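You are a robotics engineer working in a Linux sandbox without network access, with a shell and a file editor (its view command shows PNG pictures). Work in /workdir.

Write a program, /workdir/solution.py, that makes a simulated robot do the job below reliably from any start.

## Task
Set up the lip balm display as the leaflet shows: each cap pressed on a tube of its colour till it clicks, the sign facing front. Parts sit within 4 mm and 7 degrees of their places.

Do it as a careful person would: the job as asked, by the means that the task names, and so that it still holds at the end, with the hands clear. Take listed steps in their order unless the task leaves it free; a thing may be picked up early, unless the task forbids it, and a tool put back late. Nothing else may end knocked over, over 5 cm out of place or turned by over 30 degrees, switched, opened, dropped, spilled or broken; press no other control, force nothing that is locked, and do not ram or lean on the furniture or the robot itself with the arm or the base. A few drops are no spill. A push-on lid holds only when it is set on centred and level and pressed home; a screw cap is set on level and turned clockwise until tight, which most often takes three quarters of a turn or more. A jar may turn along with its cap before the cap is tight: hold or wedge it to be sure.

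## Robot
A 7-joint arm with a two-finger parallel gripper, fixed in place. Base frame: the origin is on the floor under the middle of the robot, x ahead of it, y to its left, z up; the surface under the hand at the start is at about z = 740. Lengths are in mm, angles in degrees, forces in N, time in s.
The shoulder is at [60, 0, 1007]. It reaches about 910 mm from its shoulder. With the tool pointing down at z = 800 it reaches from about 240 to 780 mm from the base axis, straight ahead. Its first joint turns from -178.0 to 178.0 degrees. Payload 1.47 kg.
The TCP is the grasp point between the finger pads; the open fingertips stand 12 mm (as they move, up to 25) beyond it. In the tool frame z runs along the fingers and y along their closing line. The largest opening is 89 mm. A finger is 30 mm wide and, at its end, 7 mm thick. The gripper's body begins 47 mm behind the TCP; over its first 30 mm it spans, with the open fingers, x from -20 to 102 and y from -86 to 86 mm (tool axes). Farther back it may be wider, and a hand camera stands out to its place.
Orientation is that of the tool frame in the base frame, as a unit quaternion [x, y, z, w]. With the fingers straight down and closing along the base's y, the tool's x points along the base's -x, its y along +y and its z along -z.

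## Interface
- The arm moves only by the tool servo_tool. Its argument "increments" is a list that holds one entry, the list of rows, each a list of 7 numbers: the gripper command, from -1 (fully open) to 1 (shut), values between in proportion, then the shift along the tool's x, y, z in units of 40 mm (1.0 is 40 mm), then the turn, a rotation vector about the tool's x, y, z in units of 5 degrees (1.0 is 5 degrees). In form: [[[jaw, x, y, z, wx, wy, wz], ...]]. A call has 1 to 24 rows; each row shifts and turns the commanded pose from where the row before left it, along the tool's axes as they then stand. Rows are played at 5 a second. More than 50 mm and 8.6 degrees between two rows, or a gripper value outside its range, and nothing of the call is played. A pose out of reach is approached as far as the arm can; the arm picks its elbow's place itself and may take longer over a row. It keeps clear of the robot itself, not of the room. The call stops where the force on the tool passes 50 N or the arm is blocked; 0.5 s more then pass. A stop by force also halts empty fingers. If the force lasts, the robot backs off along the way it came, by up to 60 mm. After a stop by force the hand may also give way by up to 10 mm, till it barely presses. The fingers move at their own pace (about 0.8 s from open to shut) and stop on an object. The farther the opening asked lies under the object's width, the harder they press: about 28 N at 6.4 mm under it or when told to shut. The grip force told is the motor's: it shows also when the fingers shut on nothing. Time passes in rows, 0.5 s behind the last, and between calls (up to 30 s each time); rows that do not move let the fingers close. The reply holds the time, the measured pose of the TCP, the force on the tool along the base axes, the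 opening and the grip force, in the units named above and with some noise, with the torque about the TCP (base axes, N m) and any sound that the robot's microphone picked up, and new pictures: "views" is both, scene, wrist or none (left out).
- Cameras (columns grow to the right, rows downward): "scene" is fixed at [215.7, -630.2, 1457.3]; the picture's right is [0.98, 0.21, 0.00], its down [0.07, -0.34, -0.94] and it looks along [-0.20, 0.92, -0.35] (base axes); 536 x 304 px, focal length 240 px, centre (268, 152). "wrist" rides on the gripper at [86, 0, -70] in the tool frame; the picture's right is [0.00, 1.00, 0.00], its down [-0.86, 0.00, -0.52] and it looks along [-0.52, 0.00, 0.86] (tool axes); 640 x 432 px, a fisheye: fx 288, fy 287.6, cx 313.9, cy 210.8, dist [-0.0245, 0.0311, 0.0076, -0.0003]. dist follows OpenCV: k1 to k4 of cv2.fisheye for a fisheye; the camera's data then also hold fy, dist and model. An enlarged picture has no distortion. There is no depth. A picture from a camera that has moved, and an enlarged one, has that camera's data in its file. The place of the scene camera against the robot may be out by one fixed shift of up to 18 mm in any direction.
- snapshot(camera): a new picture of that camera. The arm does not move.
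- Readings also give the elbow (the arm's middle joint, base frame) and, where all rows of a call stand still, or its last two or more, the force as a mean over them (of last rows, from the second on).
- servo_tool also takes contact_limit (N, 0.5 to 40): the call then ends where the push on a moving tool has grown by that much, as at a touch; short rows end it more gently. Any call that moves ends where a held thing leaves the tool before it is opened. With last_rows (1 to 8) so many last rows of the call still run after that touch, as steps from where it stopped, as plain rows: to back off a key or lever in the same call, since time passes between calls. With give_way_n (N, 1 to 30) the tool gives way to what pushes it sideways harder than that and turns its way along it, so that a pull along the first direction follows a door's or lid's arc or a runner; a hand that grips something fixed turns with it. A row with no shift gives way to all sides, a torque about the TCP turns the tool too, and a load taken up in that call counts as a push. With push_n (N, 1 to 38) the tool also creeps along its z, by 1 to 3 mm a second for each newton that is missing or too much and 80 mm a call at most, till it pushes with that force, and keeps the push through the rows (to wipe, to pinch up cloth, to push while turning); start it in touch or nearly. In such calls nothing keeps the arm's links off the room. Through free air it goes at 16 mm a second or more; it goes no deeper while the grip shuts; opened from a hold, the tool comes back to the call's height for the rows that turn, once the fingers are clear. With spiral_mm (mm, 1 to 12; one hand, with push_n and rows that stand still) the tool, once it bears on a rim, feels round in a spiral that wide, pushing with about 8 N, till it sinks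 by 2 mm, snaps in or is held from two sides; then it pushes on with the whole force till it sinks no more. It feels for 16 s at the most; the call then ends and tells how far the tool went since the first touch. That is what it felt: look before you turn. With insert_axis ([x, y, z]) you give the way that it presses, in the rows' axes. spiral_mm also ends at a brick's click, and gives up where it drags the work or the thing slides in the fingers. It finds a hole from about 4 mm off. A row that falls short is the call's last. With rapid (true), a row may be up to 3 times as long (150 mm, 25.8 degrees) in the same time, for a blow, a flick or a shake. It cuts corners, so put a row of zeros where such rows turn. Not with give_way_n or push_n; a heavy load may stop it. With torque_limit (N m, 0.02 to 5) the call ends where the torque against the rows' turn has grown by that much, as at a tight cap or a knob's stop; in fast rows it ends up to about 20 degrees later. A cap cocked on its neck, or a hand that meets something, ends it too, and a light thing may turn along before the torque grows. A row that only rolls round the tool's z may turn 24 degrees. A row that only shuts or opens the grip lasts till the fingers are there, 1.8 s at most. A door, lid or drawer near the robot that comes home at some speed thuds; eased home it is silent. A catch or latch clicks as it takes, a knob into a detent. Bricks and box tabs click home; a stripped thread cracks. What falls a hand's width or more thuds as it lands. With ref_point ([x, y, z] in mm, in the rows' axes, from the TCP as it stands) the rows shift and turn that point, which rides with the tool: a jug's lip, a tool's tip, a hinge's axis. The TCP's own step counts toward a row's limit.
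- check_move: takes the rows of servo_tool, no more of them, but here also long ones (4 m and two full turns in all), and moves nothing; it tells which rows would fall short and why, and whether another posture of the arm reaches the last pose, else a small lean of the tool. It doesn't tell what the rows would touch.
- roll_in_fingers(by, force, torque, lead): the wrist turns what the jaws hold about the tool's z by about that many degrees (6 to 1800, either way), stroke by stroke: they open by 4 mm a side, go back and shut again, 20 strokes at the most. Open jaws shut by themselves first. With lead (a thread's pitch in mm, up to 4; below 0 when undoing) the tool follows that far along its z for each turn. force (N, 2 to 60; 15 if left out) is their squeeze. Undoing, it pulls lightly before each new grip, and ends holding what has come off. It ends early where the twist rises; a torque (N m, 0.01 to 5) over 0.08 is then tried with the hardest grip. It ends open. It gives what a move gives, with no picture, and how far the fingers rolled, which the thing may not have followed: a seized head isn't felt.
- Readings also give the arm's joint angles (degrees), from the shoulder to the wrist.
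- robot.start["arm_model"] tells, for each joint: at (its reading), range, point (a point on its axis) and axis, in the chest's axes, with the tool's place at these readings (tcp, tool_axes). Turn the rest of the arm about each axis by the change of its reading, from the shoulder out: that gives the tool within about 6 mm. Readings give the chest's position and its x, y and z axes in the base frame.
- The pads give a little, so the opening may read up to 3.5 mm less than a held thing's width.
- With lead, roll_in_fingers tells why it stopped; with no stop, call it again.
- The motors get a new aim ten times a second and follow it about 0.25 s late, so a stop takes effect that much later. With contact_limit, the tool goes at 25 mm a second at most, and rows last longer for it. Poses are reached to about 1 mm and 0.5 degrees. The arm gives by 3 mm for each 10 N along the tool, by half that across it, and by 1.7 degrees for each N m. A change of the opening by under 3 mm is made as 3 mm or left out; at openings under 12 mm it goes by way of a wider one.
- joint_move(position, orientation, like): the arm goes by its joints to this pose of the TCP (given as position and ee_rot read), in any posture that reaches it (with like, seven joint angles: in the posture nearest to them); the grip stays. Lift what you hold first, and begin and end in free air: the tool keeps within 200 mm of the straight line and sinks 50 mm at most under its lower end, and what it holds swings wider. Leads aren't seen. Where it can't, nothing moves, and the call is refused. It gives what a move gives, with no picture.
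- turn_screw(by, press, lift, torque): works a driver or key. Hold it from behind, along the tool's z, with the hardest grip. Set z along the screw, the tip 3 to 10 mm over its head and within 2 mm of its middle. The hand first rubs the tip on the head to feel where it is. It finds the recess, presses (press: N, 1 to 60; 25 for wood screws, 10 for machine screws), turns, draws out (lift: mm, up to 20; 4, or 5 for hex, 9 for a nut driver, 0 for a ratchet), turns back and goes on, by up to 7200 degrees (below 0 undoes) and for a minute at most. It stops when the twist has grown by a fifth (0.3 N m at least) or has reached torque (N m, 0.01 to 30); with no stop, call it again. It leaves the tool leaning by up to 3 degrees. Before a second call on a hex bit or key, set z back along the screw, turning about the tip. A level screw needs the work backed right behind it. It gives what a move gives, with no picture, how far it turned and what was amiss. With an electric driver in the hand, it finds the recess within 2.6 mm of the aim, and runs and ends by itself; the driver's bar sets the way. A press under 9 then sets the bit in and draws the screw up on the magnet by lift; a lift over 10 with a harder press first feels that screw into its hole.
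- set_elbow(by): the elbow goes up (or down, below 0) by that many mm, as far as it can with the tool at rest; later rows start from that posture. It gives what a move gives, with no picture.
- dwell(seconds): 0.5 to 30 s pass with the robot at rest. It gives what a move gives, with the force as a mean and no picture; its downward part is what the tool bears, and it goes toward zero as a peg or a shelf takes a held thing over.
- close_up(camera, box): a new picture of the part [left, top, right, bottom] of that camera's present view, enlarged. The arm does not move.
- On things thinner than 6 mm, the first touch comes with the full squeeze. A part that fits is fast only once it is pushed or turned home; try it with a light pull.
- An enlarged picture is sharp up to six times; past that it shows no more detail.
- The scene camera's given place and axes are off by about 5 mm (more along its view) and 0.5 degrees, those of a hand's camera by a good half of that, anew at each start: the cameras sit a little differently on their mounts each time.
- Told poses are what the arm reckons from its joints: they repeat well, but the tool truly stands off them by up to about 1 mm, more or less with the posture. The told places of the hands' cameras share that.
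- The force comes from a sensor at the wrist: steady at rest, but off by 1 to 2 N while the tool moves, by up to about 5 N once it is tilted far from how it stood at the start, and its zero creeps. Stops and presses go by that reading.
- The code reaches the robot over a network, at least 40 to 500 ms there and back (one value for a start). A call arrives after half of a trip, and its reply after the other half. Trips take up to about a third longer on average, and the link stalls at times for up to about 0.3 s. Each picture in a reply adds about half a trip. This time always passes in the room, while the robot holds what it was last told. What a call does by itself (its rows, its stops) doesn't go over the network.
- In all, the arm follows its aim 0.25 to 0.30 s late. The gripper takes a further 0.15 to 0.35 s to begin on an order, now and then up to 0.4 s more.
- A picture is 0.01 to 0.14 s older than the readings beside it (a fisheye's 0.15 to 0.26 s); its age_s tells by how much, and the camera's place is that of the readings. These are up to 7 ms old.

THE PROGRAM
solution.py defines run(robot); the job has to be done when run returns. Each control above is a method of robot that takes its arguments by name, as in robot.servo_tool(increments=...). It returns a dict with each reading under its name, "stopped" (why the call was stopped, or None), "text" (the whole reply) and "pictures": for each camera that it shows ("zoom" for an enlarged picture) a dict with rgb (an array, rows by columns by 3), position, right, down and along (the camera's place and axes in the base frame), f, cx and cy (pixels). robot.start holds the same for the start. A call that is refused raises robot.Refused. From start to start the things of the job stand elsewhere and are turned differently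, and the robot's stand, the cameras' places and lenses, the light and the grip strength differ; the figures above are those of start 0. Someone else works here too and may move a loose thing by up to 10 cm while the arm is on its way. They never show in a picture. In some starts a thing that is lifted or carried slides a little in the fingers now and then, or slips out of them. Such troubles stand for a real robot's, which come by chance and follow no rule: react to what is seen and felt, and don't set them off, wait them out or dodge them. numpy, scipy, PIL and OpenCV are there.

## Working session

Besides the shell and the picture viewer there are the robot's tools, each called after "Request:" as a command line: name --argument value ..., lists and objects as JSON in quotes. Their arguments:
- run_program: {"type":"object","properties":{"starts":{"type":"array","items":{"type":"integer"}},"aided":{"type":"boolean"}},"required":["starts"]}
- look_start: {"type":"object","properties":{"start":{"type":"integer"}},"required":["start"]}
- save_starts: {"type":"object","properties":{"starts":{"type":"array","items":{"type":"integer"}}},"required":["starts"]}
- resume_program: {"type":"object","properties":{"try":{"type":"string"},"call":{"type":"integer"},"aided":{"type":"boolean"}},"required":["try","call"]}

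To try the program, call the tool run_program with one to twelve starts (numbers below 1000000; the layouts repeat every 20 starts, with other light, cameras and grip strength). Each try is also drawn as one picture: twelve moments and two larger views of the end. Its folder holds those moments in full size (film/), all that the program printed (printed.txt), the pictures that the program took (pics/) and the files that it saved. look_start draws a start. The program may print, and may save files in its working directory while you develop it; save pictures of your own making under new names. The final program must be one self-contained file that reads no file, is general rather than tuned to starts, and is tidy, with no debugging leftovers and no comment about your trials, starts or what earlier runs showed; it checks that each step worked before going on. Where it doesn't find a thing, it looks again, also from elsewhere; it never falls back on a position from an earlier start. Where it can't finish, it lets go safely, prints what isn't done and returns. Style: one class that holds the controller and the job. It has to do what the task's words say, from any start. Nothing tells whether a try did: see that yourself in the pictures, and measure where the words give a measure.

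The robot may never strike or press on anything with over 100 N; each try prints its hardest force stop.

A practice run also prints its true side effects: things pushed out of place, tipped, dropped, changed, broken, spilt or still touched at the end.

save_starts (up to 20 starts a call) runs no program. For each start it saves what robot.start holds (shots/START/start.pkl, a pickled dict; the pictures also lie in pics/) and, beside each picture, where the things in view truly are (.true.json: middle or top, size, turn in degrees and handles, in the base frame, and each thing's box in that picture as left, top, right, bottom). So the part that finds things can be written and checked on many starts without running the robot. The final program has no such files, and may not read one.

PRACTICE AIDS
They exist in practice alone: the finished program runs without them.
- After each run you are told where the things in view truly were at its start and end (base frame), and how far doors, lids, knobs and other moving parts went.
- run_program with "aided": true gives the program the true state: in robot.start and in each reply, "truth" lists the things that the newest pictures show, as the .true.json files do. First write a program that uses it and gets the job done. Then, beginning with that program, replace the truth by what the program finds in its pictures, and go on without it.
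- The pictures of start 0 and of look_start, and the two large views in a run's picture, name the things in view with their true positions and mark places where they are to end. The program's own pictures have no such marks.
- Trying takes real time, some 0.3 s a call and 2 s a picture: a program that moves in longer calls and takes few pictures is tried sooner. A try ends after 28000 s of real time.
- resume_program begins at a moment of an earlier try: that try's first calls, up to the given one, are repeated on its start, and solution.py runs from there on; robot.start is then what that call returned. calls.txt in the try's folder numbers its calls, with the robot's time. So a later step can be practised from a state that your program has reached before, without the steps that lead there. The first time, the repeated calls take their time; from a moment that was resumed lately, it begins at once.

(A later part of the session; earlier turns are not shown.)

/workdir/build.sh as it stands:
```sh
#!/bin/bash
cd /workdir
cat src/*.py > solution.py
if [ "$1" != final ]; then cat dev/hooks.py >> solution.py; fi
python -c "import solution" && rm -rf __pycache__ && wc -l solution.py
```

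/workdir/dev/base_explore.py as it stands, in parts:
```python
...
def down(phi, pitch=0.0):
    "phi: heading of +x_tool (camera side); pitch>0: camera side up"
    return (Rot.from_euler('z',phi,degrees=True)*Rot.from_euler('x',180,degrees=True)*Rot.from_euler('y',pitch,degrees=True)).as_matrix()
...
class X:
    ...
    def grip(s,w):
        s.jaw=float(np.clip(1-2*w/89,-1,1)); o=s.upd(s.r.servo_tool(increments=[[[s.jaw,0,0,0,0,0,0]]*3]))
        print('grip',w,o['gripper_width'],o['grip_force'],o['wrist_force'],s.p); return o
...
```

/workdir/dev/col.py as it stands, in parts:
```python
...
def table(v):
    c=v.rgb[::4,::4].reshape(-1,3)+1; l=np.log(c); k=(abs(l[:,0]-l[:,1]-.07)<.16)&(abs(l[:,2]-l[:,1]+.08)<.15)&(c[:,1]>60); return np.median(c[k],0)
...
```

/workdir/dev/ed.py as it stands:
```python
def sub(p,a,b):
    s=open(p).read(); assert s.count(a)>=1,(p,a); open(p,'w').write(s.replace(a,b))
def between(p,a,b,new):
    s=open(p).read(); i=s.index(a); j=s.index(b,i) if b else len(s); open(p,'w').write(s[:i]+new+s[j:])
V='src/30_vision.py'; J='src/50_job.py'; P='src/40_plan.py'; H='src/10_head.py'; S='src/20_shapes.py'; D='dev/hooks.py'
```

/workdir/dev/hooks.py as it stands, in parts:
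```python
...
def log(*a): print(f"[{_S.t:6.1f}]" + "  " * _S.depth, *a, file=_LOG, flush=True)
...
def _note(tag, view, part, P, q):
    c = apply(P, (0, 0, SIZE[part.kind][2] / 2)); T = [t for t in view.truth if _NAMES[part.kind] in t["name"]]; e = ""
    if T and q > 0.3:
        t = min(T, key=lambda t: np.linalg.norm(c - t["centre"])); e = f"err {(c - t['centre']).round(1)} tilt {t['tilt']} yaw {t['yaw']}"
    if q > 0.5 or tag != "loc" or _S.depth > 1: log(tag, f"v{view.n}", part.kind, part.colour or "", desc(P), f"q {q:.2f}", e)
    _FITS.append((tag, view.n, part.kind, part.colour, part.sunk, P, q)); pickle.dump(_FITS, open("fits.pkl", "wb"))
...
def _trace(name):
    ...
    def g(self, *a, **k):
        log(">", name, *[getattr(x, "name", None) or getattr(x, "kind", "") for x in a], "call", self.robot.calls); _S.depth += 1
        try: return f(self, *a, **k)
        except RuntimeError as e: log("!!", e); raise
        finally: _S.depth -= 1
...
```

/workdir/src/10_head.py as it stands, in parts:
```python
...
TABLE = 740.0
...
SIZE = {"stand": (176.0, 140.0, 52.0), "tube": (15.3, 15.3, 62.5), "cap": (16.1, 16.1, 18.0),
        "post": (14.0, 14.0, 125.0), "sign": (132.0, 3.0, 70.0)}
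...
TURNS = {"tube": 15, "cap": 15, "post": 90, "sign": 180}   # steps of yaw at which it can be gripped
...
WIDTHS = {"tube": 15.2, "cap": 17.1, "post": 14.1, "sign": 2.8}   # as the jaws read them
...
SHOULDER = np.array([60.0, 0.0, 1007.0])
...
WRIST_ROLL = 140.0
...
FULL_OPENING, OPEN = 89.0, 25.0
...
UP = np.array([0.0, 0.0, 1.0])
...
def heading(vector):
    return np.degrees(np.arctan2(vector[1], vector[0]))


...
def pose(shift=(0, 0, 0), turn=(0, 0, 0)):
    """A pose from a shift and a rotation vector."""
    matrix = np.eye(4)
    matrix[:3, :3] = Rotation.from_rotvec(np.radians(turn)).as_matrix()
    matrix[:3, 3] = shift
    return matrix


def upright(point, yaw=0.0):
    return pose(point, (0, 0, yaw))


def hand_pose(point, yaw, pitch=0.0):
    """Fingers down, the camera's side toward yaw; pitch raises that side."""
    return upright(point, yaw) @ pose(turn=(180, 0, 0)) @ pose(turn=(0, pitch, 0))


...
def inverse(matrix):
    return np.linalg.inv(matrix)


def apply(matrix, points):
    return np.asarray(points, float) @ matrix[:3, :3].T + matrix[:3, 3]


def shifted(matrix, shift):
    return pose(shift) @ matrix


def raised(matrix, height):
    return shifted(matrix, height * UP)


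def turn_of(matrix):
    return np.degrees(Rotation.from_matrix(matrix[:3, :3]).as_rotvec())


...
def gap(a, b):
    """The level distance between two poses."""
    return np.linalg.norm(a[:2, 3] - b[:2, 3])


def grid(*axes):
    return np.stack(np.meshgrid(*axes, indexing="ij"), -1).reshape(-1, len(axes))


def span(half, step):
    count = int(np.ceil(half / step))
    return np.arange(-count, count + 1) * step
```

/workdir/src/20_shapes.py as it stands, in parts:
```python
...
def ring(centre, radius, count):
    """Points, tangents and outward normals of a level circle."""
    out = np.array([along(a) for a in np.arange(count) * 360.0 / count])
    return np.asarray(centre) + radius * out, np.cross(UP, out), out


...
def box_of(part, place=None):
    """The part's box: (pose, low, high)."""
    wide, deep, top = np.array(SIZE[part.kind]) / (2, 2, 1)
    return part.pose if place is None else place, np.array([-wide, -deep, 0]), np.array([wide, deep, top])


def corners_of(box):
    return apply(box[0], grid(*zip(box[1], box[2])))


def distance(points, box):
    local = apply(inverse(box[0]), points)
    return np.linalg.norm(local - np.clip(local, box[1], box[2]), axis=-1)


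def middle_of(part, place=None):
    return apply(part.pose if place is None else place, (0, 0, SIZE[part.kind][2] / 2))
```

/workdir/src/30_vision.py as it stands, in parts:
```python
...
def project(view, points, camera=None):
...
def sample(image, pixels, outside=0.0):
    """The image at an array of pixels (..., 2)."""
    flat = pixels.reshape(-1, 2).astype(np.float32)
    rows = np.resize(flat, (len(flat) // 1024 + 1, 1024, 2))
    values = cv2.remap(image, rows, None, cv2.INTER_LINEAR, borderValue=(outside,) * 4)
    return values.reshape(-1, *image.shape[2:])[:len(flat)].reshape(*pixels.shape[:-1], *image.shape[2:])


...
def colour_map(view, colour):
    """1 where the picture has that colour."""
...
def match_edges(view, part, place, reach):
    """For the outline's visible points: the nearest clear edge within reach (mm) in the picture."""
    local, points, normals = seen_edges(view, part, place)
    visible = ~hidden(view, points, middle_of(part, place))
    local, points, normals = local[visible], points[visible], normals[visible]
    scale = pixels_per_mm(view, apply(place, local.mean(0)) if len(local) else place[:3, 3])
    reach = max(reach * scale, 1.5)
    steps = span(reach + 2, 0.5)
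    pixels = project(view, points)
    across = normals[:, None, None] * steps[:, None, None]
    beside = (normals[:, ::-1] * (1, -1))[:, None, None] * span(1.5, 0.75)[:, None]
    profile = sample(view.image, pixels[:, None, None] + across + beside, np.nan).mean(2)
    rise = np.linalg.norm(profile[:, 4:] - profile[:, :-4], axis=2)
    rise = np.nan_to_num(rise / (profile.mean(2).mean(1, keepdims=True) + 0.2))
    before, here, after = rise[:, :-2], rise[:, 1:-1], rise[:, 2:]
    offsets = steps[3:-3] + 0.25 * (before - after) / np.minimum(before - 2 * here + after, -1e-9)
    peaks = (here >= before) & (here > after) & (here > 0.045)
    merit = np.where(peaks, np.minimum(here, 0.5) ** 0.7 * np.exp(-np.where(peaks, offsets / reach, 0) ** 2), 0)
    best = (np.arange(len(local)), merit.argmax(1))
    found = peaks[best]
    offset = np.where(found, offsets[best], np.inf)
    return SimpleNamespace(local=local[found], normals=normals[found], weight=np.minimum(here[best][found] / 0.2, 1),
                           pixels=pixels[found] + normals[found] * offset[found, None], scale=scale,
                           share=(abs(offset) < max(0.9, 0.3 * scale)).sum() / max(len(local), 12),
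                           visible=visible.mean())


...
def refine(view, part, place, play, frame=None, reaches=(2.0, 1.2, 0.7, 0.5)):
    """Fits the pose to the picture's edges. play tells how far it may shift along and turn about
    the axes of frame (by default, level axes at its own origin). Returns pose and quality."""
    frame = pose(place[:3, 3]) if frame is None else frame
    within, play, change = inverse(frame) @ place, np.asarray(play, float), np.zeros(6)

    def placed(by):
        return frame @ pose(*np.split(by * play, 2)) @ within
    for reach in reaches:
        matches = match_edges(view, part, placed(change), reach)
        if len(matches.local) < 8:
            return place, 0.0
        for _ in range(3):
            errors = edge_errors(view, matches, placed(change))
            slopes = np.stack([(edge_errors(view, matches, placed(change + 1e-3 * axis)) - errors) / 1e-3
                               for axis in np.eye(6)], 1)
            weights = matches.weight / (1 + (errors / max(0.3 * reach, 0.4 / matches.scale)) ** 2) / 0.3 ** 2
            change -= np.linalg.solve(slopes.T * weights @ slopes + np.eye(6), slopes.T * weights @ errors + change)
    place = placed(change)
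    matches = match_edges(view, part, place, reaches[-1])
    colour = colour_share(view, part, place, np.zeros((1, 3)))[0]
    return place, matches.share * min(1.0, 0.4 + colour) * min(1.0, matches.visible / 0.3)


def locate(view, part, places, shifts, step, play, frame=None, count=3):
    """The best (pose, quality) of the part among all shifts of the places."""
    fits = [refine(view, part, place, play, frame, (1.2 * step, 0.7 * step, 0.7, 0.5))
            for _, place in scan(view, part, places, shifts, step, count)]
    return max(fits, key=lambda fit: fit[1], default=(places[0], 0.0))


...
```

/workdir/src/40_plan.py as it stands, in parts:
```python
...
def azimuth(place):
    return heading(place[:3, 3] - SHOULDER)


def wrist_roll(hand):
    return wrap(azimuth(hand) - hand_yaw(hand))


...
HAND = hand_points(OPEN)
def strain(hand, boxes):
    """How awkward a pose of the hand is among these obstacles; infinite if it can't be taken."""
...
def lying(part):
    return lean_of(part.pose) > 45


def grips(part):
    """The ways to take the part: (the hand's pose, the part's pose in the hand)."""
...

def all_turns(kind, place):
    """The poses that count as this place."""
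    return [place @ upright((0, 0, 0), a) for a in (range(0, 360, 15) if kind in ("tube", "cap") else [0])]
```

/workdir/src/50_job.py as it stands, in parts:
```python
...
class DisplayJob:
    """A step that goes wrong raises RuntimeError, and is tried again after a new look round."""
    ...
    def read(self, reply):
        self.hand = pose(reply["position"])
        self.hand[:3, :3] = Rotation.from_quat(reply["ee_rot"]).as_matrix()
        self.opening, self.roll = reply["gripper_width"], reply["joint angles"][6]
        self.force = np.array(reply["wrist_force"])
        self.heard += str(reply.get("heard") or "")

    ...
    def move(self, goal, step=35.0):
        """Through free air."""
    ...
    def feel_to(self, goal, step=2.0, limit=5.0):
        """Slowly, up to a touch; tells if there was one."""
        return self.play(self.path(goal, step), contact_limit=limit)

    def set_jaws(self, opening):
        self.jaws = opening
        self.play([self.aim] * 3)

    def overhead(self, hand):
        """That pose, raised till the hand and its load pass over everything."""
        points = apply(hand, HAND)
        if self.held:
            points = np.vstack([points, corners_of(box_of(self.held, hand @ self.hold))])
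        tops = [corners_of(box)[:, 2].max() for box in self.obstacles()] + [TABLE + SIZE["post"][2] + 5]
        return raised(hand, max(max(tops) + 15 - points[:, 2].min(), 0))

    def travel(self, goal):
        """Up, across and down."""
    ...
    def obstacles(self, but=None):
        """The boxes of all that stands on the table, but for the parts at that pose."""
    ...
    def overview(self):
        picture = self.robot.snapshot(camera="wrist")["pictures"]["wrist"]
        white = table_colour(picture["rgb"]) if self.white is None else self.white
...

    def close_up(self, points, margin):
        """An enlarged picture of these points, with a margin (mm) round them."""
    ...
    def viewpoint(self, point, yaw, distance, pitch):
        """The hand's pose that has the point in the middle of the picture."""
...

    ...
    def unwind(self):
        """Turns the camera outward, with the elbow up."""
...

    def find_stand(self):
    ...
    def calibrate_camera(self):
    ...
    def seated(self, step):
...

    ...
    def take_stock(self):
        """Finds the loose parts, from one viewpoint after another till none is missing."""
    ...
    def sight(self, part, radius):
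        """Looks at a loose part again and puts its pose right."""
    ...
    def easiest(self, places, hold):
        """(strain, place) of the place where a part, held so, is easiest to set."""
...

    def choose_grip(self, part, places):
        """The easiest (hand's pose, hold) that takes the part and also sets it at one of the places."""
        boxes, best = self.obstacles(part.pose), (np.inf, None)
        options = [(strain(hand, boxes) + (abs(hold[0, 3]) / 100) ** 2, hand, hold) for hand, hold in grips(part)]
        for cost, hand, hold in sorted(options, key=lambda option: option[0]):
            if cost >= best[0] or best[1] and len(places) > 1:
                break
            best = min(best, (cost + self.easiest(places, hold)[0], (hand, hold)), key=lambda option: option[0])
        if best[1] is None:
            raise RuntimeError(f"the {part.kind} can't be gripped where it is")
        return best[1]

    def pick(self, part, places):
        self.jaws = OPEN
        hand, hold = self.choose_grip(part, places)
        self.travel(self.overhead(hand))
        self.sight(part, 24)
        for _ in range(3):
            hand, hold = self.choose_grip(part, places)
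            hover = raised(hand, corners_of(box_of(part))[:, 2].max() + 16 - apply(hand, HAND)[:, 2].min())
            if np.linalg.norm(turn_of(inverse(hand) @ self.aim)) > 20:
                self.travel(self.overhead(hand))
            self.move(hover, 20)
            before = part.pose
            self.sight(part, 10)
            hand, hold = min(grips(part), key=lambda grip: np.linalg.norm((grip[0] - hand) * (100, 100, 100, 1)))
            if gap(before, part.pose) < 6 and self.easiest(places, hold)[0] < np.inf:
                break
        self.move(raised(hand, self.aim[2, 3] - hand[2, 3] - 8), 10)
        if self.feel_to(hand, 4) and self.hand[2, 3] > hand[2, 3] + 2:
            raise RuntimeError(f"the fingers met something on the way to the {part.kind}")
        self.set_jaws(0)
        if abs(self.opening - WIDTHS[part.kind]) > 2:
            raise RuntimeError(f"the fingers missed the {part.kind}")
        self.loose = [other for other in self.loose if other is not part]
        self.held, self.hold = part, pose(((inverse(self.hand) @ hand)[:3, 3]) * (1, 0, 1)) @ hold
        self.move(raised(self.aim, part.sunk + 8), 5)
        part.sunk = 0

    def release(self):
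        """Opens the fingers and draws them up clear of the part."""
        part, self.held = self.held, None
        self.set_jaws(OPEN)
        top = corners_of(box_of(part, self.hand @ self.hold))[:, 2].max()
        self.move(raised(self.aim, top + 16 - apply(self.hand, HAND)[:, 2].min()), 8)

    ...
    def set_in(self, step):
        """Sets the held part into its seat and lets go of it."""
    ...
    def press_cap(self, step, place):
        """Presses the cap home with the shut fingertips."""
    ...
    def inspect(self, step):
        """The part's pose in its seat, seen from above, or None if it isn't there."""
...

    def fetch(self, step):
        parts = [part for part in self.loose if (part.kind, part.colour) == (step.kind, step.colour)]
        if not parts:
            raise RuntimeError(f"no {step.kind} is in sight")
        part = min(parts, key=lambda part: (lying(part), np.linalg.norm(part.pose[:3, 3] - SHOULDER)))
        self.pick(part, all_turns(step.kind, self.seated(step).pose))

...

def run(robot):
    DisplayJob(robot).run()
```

View /workdir/dev/out.png

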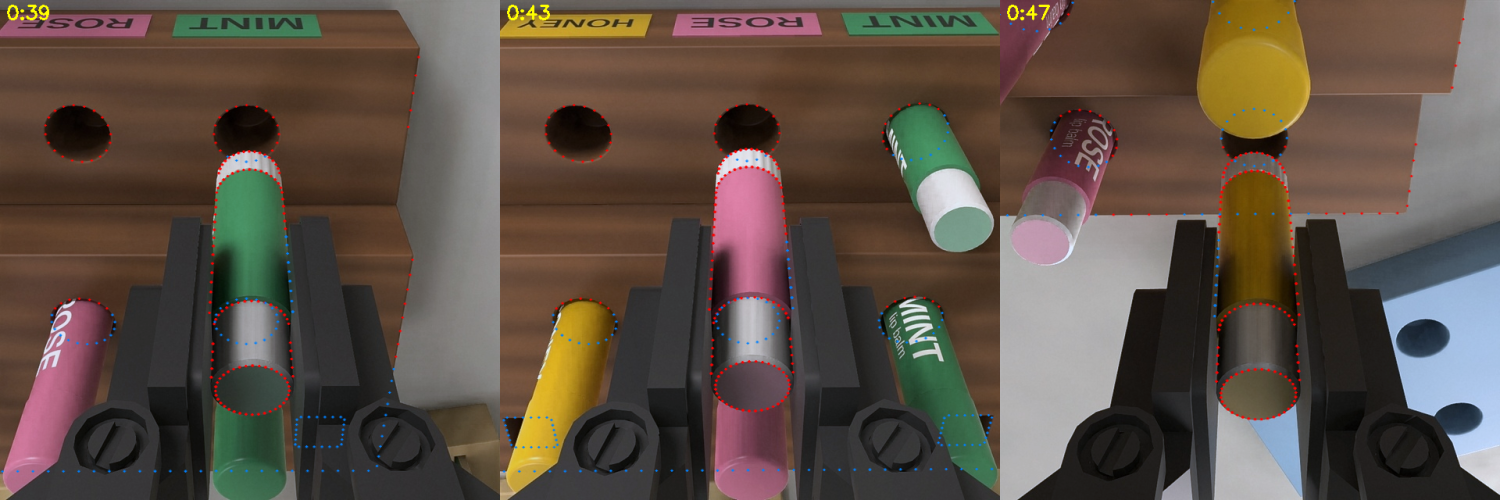

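```bash
cd /workdir && python - <<'EOF'
exec(open('dev/ed.py').read())
sub(V,'''                           share=(abs(offset) < max(0.9, 0.3 * scale)).sum() / max(len(local), 12),
                           visible=visible.mean())''','''                           share=(abs(offset) < max(0.9, 0.3 * scale)).sum() / max(len(local), 28))''')
sub(V,''' * min(1.0, matches.visible / 0.3)''','')
between(P,'def all_turns(','','''def all_turns(kind, place):
    """The poses that count as this place."""
    return [place @ upright((0, 0, 0), a) for a in (range(0, 360, 15) if kind in ("tube", "cap") else [0])]


def standing_places(kind, hold, spot):
    """The poses in which a part, held so, can be left to stand at this spot of the table. A cap
    that was taken lying stays a little tilted, to keep the hand off the table, and rights itself."""
    pitch = np.degrees(np.arctan2(hold[0, 2], -hold[2, 2]))
    if kind == "cap" and abs(pitch) > 25:
        pitch -= 16 * np.sign(pitch)
    places = [hand_pose((0, 0, 0), yaw, pitch) @ hold for yaw in azimuth(pose(spot)) + span(60, 15)]
    rim = ring((0, 0, 0), WIDTHS[kind] / 2, 12)[0]
    return [shifted(place, spot - (*place[:2, 3], apply(place, rim)[:, 2].min())) for place in places]
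''')
between(J,'    def choose_grip(','    def release(','''    def choose_grip(self, part, places):
        """The easiest (hand's pose, hold) that takes the part and sets it at one of places(hold)."""
        boxes, best = self.obstacles(part.pose), (np.inf, None)
        options = [(strain(hand, boxes) + (hold[0, 3] / 100) ** 2, hand, hold) for hand, hold in grips(part)]
        for cost, hand, hold in sorted(options, key=lambda option: option[0]):
            if cost >= best[0] or best[1] and TURNS[part.kind] < 90 and not lying(part):
                break
            best = min(best, (cost + self.easiest(places(hold), hold)[0], (hand, hold)), key=lambda option: option[0])
        if best[1] is None:
            raise RuntimeError(f"the {part.kind} can't be gripped where it is")
        return best[1]

    def pick(self, part, places):
        """Takes the part, looking at it on the way and again just before the fingers go round it."""
        self.jaws = OPEN
        self.travel(self.overhead(self.choose_grip(part, places)[0]))
        self.sight(part, 24)
        hand, hold = self.choose_grip(part, places)
        if np.linalg.norm(turn_of(inverse(hand) @ self.aim)) > 20:
            self.travel(self.overhead(hand))
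        self.move(raised(hand, corners_of(box_of(part))[:, 2].max() + 16 - apply(hand, HAND)[:, 2].min()), 20)
        self.sight(part, 10)
        hand, hold = min(grips(part), key=lambda grip: np.linalg.norm((grip[0] - hand) * (100, 100, 100, 1)))
        if self.easiest(places(hold), hold)[0] == np.inf:
            raise RuntimeError(f"the {part.kind} needs another grip")
        self.move(raised(hand, self.aim[2, 3] - hand[2, 3] - 8), 10)
        if self.feel_to(hand, 2 if lying(part) else 4):
            if self.hand[2, 3] > hand[2, 3] + 3:
                raise RuntimeError(f"the fingers met something on the way to the {part.kind}")
            self.move(raised(self.aim, 1.5))
        self.set_jaws(0)
        if abs(self.opening - WIDTHS[part.kind]) > 2:
            raise RuntimeError(f"the fingers missed the {part.kind}")
        self.loose = [other for other in self.loose if other is not part]
        self.held, self.hold = part, pose((inverse(self.hand) @ hand)[:3, 3] * (1, 0, 1)) @ hold
        lift, part.sunk = part.sunk + 8, 0
        self.move(raised(self.aim, lift), 5)

''')
between(J,'    def fetch(','def run(robot)','''    def free_spots(self, near):
        """Spots of bare table with room round them, those nearest to a point first."""
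        self.travel(self.viewpoint(near, azimuth(pose(near)), 340, 10))
        view, boxes = self.overview(), self.obstacles(pose(near))
        around = np.vstack([ring((0, 0, 0), radius, 12)[0] for radius in (24, 34, 44)])
        spots = grid(span(160, 20), span(160, 20), [0]) + (*near[:2], TABLE)
        spots = [spot for spot in spots if 300 < gap(pose(spot), pose(SHOULDER)) < 640
                 and sample(colour_map(view, "table"), project(view, spot + around)).mean() > 0.9
                 and min(distance(spot, box) for box in boxes) > 35]
        return sorted(spots, key=lambda spot: np.linalg.norm(spot - near))[:12]

    def set_down(self, places):
        """Lowers the held part at the easiest of these places till it rests, and lets go."""
        cost, place = self.easiest(places, self.hold)
        if cost == np.inf:
            raise RuntimeError(f"there is no room to set the {self.held.kind} down")
        goal = place @ inverse(self.hold)
        self.travel(raised(goal, 25))
        self.feel_to(raised(goal, 6), 3, 4)
        self.feel_to(raised(goal, -4), 1, 3)
        self.release()
        return place

    def hollowness(self, cap, end):
        """How dark the lying cap's end (0 its foot, 1 its top) looks against its side."""
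        point, outward = apply(cap.pose, (0, 0, end * SIZE["cap"][2])), heading(cap.pose[:3, 2]) + 180 * (1 - end)
        hands = [self.viewpoint(point, outward + turn, 230, -12) for turn in (0, 20, -20, 40, -40)]
        self.travel(next((hand for hand in hands if strain(hand, self.obstacles()) < np.inf), hands[0]))
        view = self.close_up(point, 30)
        place = locate(view, cap, [cap.pose], grid(span(6, 1), span(6, 1), [0]), 1, (2, 2, 0.01, 0.01, 0.01, 6))[0]
        disc = apply(place, np.vstack([ring((0, 0, end * SIZE["cap"][2]), radius, 12)[0] for radius in (2, 4, 6)]))
        side = middle_of(cap, place) + SIZE["cap"][0] / 2 * UP + np.outer(span(4, 1), place[:3, 2])
        return 1 - sample(view.image, project(view, disc)).mean() / sample(view.image, project(view, side)).mean()

    def stand_up(self, part):
        """Takes a lying part and stands it on the table."""
        spots = self.free_spots(middle_of(part))
        if part.kind == "cap" and self.hollowness(part, 1) > self.hollowness(part, 0):
            part.pose = part.pose @ pose((0, 0, SIZE["cap"][2]), (180, 0, 0))

        def places(hold):
            return [place for spot in spots[:4] for place in standing_places(part.kind, hold, spot)]
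        self.pick(part, places)
        part.pose = upright((*self.set_down(places(self.hold))[:2, 3], TABLE))
        self.loose.append(part)

    def fetch(self, step):
        parts = [part for part in self.loose if (part.kind, part.colour) == (step.kind, step.colour)]
        if not parts:
            raise RuntimeError(f"no {step.kind} is in sight")
        part = min(parts, key=lambda part: (lying(part), np.linalg.norm(part.pose[:3, 3] - SHOULDER)))
        if lying(part):
            self.stand_up(part)
        self.pick(part, lambda hold: all_turns(step.kind, self.seated(step).pose))

    def look_at_seat(self, step):
        """Goes over the step's seat and tells whether its part is there."""
        point = middle_of(self.seated(step)) + SIZE[step.kind][2] / 2 * UP
        yaws = heading(self.stand.pose[:3, 0]) + np.array([-90, -60, -120, -30, -150])
        hands = [hand_pose(point + 60 * UP, yaw) for yaw in yaws]
        self.travel(self.overhead(next(hand for hand in hands if abs(wrist_roll(hand)) < WRIST_ROLL)))
        return self.inspect(step) is not None

    def put_down(self):
        """Leaves the held part on bare table, or the sign where it came from."""
        part = self.held
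        if part.kind == "sign":
            self.set_down([upright(part.pose[:3, 3], heading(part.pose[:3, 0]))])
        else:
            spots = self.free_spots(part.pose[:3, 3])
            self.set_down([place for spot in spots[:4] for place in standing_places(part.kind, self.hold, spot)])

    def recover(self, keep):
        """Gets clear after a setback and looks round anew; a held part is kept or put down."""
        if self.held and abs(self.opening - WIDTHS[self.held.kind]) > 2:
            self.held = None
        if not self.held:
            self.set_jaws(OPEN)
        self.move(self.overhead(self.aim), 10)
        self.find_stand()
        if self.held and not keep:
            self.put_down()

    def do_step(self, step, again):
        if self.held or not (again and self.look_at_seat(step)):
            if again and not self.held:
                self.take_stock()
            if not self.held:
                self.fetch(step)
            self.heard = ""
            self.set_in(step)
        place = self.inspect(step)
        if place is None:
            raise RuntimeError(f"the {step.kind} is not in its place")
        if step.kind == "cap" and "snap" not in self.heard:
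            self.press_cap(step, place)
            if "snap" not in self.heard:
                raise RuntimeError("the cap did not click")
        step.done = True

    def run(self):
        self.unwind()
        self.find_stand()
        self.calibrate_camera()
        self.take_stock()
        for step in self.steps:
            for attempt in range(4):
                try:
                    if attempt:
                        self.recover(keep=attempt % 2)
                    self.do_step(step, attempt > 0)
                    break
                except RuntimeError as setback:
                    print(f"{step.name}: {setback}")
            else:
                return
        self.travel(raised(self.overhead(self.aim), 40))


''')
sub(D,'''    if q > 0.5 or tag != "loc" or _S.depth > 1:''','''    if tag != "loc" or part is not getattr(_S.job, "held", None) and (q > 0.5 or _S.depth > 1):''')
sub(D,'''_S.depth += 1
''','''_S.depth += 1; _S.job = self
''')
open(D,'a').write('''
_ho = DisplayJob.hollowness
def hollowness(self, *a):
    h = _ho(self, *a); log("hollowness", a[1], round(float(h), 2)); return h
DisplayJob.hollowness = hollowness
''')
EOF
./build.sh
```

```text
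1210 solution.py
```

Request:
run_program --starts '[0]' --aided true

```text
start 0: the program ran to its end; ended at 1085 s after 466 calls; force stops 0; side effects: balm sign is still touched; picture: runs/016_start0/film.png
truly, at the start (base frame, mm): display stand middle [365.0, 326.0, 766.0], turned -143.0 degrees; mint lip balm middle [205.0, 370.0, 776.0], turned -90.0 degrees; rose lip balm middle [140.0, 349.0, 776.0], turned -65.0 degrees; honey lip balm middle [190.0, 436.0, 776.0], turned -40.0 degrees; mint lip balm middle [180.0, 326.0, 776.0], turned -15.0 degrees; rose lip balm middle [230.0, 413.0, 776.0], turned 10.0 degrees; honey lip balm middle [165.0, 392.0, 776.0], turned 35.0 degrees; sign post middle [543.0, 265.0, 806.0], turned -42.0 degrees; sign post middle [588.0, 225.0, 806.0], turned -132.0 degrees; display sign middle [590.0, 272.0, 781.0], turned -42.0 degrees; balm cap middle [385.0, 122.0, 757.0], turned 131.0 degrees; balm cap middle [490.0, 154.0, 757.0], turned 131.0 degrees; balm cap middle [452.0, 121.0, 757.0], turned 131.0 degrees; balm cap middle [460.0, 188.0, 757.0], turned 131.0 degrees; balm cap middle [420.0, 170.0, 757.0], turned -45.0 degrees; balm cap middle [400.0, 91.0, 757.0], turned 29.0 degrees
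truly, at the end (base frame, mm): display stand middle [368.0, 326.0, 766.0], turned -145.0 degrees; mint lip balm middle [378.0, 389.0, 781.0], turned 145.0 degrees; rose lip balm middle [369.0, 325.0, 803.0], turned -75.0 degrees; honey lip balm middle [305.0, 337.0, 781.0], turned 15.0 degrees; mint lip balm middle [406.0, 350.0, 803.0], turned -115.0 degrees; rose lip balm middle [342.0, 363.0, 781.0], turned 32.0 degrees; honey lip balm middle [332.0, 299.0, 803.0], turned -67.0 degrees; sign post middle [453.0, 324.0, 825.0], turned -145.0 degrees; sign post middle [341.0, 246.0, 825.0], turned 35.0 degrees; display sign middle [399.0, 283.0, 941.0], turned -145.0 degrees; balm cap middle [406.0, 350.0, 830.0], turned -149.0 degrees; balm cap middle [342.0, 363.0, 808.0], turned -98.0 degrees; balm cap middle [305.0, 337.0, 808.0], turned -129.0 degrees; balm cap middle [378.0, 389.0, 808.0], turned -101.0 degrees; balm cap middle [369.0, 325.0, 830.0], turned -21.0 degrees; balm cap middle [332.0, 299.0, 830.0], turned 69.0 degrees
right post: a move fell short (stopped in row 11: the held thing left the tool; the commanded pose is now the measured one)
sign: the sign won't go in
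sign: the sign won't go in
sign: a move fell short (stopped in row 5: the held thing left the tool; the commanded pose is now the measured one)
sign: the sign won't go in
```

```bash
cd /workdir && L=runs/016_start0/log.txt; grep -A75 "do_step left post" $L | cut -c1-260 | grep -v "> release\|> inspect"
```

```text
[ 589.9] > do_step left post  call 297
[ 589.9]   > pick post  call 297
[ 594.7]     loc v69 post  [544.  265.5 744. ] yaw -42.1 lean 0.4 q 0.92 err [0.7 0.2 0.5] tilt 0 yaw -42.0
[ 596.7]     loc v70 post  [544.8 266.3 744. ] yaw -42.3 lean 0.8 q 0.97 err [1.4 0.6 0.5] tilt 0 yaw -42.0
[ 601.7]     call 304 {'contact_limit': 5.0} p [545.4, 266.6, 864.4] F [0.1, 0.3, 0.0] w 24.7 q7 -25.0 |  | 
[ 605.9]   > set_in left post call 306
[ 613.7]     hold v71 post  [450.8 329.9 812. ] yaw -143.6 lean 0.3 q 0.84 err [ 0.5  0.9 -0.5] tilt 0 yaw -143.0
[ 613.7]        hold [ -0.56  -0.   120.4 ] -> [ -2.35  -0.95 120.39] turn [ 0.12  0.23 -0.1 ]
[ 613.7]     loc v71 stand  [366.7 327.5 740. ] yaw -143.6 lean 0.0 q 0.86 err [ 0.7  0.5 -0. ] tilt 0 yaw -144.0
[ 618.2]     call 312 {'contact_limit': 5.0} p [452.2, 325.5, 910.9] F [0.1, 0.1, -0.4] w 14.1 q7 89.4 | row 6: touch | 
[ 618.2]     > spiral call 312
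[ 622.7]       call 313 {'push_n': 8, 'spiral_mm': 3} p [453.0, 324.8, 882.5] F [0.1, 0.1, 0.7] w 14.1 q7 87.9 | row 5: it sank and bears again, or is held from two sides | 
[ 624.3]     call 314 {'contact_limit': 5.0} p [453.0, 324.9, 882.5] F [-0.1, 0.3, 0.7] w 14.1 q7 87.9 | row 2: touch | 
[ 628.5]     loc v72 post  [451.1 327.2 762. ] yaw -143.2 lean 0.2 q 0.90 err [0.9 0.4 0.5] tilt 0 yaw -144.0
[ 628.5] > do_step right post  call 317
[ 628.5]   > pick post  call 317
[ 631.2]     loc v73 post  [590.8 224.  744. ] yaw -131.6 lean 1.4 q 0.96 err [ 1.5 -0.2  0.5] tilt 0 yaw -132.0
[ 633.3]     loc v74 post  [591.3 223.2 744. ] yaw -131.9 lean 1.7 q 0.90 err [ 1.8 -0.7  0.5] tilt 0 yaw -132.0
[ 638.2]     call 323 {'contact_limit': 5.0} p [591.3, 222.9, 865.4] F [0.2, 0.1, -0.2] w 25.1 q7 56.4 |  | 
[ 642.2]   > set_in right post call 325
[ 647.4]     call 327 {} p [481.4, 233.8, 1024.1] F [0.3, 0.3, -0.2] w 0.0 q7 -3.5 | row 11: the held thing left the tool | thud
[ 647.4]     !! a move fell short (stopped in row 11: the held thing left the tool; the commanded pose is now the measured one)
[ 647.4]   !! a move fell short (stopped in row 11: the held thing left the tool; the commanded pose is now the measured one)
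[ 647.4] > recover call 327
[ 650.8]   > find_stand call 329
[ 653.1]     loc v75 stand  [367.  328.6 740. ] yaw -143.7 lean 0.0 q 0.79 err [1.  1.6 0. ] tilt 0 yaw -144.0
[ 653.1] > do_step right post  call 331
[ 658.8]     loc v76 post  [341.7 248.  762. ] yaw 36.3 lean 0.0 q 0.00 
[ 658.8]   > take_stock call 333
[ 663.4]     loc v78 sign  [590.  270.8 746. ] yaw -41.7 lean 4.1 q 0.99 err [ 1.5  0.8 -0.1] tilt 5 yaw -42.0
[ 663.4]     loc v79 post  [498.4 232.1 744. ] yaw -72.2 lean 0.1 q 0.94 err [-1.7  1.2  4.5] tilt 0 yaw -71.0
[ 663.4]     loc v79 post  [500.7 231.8 740. ] yaw -72.0 lean 0.0 q 0.91 err [0.7 0.8 0.5] tilt 0 yaw -71.0
[ 663.4]   > pick post  call 337
[ 669.7]     loc v80 post  [502.2 232.3 744. ] yaw -71.1 lean 0.4 q 0.90 err [2.7 1.3 4.5] tilt 0 yaw -71.0
[ 669.7]     loc v80 post  [500.5 231.4 740. ] yaw -70.1 lean 0.0 q 0.89 err [0.5 0.4 0.5] tilt 0 yaw -71.0
[ 672.2]     loc v81 post  [502.5 232.4 744. ] yaw -68.8 lean 0.3 q 0.87 err [2.9 1.4 4.5] tilt 0 yaw -71.0
[ 672.2]     loc v81 post  [500.4 231.4 740. ] yaw -69.3 lean 0.0 q 0.93 err [0.4 0.4 0.5] tilt 0 yaw -71.0
[ 677.3]     call 343 {'contact_limit': 5.0} p [500.3, 232.1, 860.8] F [0.1, 0.1, 0.2] w 24.7 q7 4.6 |  | 
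[ 680.6]   > set_in right post call 345
[ 689.3]     hold v82 post  [342.3 247.6 811.7] yaw 36.1 lean 0.6 q 0.92 err [0.9 0.4 0.2] tilt 0 yaw 36.0
[ 689.3]        hold [ -0.43  -0.   121.1 ] -> [ -0.97   0.06 121.13] turn [ 0.33  0.48 -0.07]
[ 689.3]     loc v82 stand  [366.1 327.6 740. ] yaw -143.6 lean 0.0 q 1.00 err [ 0.1  0.6 -0. ] tilt 0 yaw -144.0
[ 696.5]     call 351 {'contact_limit': 5.0} p [339.5, 248.7, 883.2] F [-0.7, -0.5, 3.4] w 14.1 q7 -81.3 |  | 
[ 700.7]     loc v83 post  [341.4 246.9 762. ] yaw 36.5 lean 0.2 q 0.84 err [ 0.6 -0.1  0.5] tilt 0 yaw 36.0
[ 700.7] > do_step sign  call 354
[ 700.7]   > pick sign  call 354
[ 705.4]     loc v84 sign  [589.1 270.6 746. ] yaw -41.7 lean 4.4 q 1.00 err [ 0.8  0.6 -0.1] tilt 5 yaw -42.0
[ 708.1]     loc v85 sign  [589.  270.4 746. ] yaw -41.7 lean 4.4 q 0.98 err [ 0.7  0.4 -0.1] tilt 5 yaw -42.0
[ 712.5]     call 361 {'contact_limit': 5.0} p [589.4, 271.0, 818.0] F [-0.1, 0.4, 0.0] w 25.1 q7 -118.9 |  | 
[ 716.7]   > set_in sign call 363
[ 722.9]     hold v86 sign  [397.9 288.6 907.7] yaw -143.4 lean 0.5 q 0.87 err [ 0.8  0.3 -0.3] tilt 0 yaw -143.0
[ 722.9]        hold [ 0.31 -0.   72.3 ] -> [ 2.37  0.47 72.28] turn [ 0.05  0.29 -0.14]
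[ 722.9]     loc v86 stand  [366.9 327.8 740. ] yaw -143.5 lean 0.0 q 0.95 err [ 0.9  0.8 -0. ] tilt 0 yaw -144.0
[ 731.0]     call 368 {'contact_limit': 5.0} p [394.6, 286.4, 915.9] F [0.1, 0.1, -0.2] w 2.7 q7 4.5 |  | 
[ 732.8]     call 369 {'contact_limit': 5.0} p [395.2, 287.0, 912.4] F [-0.1, 0.0, 0.5] w 2.7 q7 4.4 | row 5: touch | 
[ 732.8]     > spiral call 369
[ 750.3]       call 370 {'push_n': 8, 'spiral_mm': 3} p [397.7, 285.3, 912.0] F [-1.3, 1.7, 5.7] w 3.0 q7 4.3 |  | 
[ 751.8]     call 371 {'contact_limit': 5.0} p [397.7, 285.2, 912.2] F [-1.4, 1.5, 0.8] w 2.7 q7 3.8 | row 3: touch | 
[ 754.6]     hold v87 sign  [399.8 284.7 907.5] yaw -143.4 lean 0.1 q 0.92 err [0.8 0.6 0.5] tilt 0 yaw -144.0
[ 754.6]        hold [ 2.37  0.47 72.28] -> [ 1.94  0.35 72.29] turn [ 0.02 -0.1  -0.05]
[ 754.6]     loc v87 stand  [366.6 327.8 740. ] yaw -143.6 lean 0.0 q 0.97 err [ 0.6  0.8 -0. ] tilt 0 yaw -144.0
[ 762.8]     call 375 {'contact_limit': 5.0} p [395.0, 285.5, 915.4] F [0.2, 0.1, -0.4] w 2.7 q7 4.7 |  | 
[ 764.6]     call 376 {'contact_limit': 5.0} p [395.6, 286.3, 912.3] F [-0.3, 0.0, 0.2] w 2.7 q7 4.7 | row 5: touch | 
[ 764.6]     > spiral call 376
[ 782.1]       call 377 {'push_n': 8, 'spiral_mm': 3} p [397.6, 286.0, 911.8] F [-1.9, 1.8, 7.2] w 2.7 q7 4.1 |  | 
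[ 783.7]     call 378 {'contact_limit': 5.0} p [397.5, 285.8, 912.0] F [-1.6, 1.4, 0.6] w 2.7 q7 4.1 | row 4: touch | 
[ 786.6]     hold v88 sign  [399.  285.  906.8] yaw -143.4 lean 0.3 q 0.97 err [ 1.1  0.2 -0.2] tilt 0 yaw -144.0
[ 786.6]        hold [ 1.94  0.35 72.29] -> [ 2.04  0.26 72.27] turn [ 0.04  0.25 -0.08]
[ 786.6]     loc v88 stand  [366.8 327.8 740. ] yaw -143.5 lean 0.0 q 0.99 err [ 0.8  0.8 -0. ] tilt 0 yaw -144.0
[ 794.7]     call 382 {'contact_limit': 5.0} p [395.0, 285.5, 915.2] F [-0.1, 0.4, -0.3] w 2.7 q7 4.5 |  | 
[ 796.7]     call 383 {'contact_limit': 5.0} p [395.4, 286.0, 911.8] F [-0.1, 0.1, 0.6] w 2.7 q7 4.4 | row 5: touch | 
```

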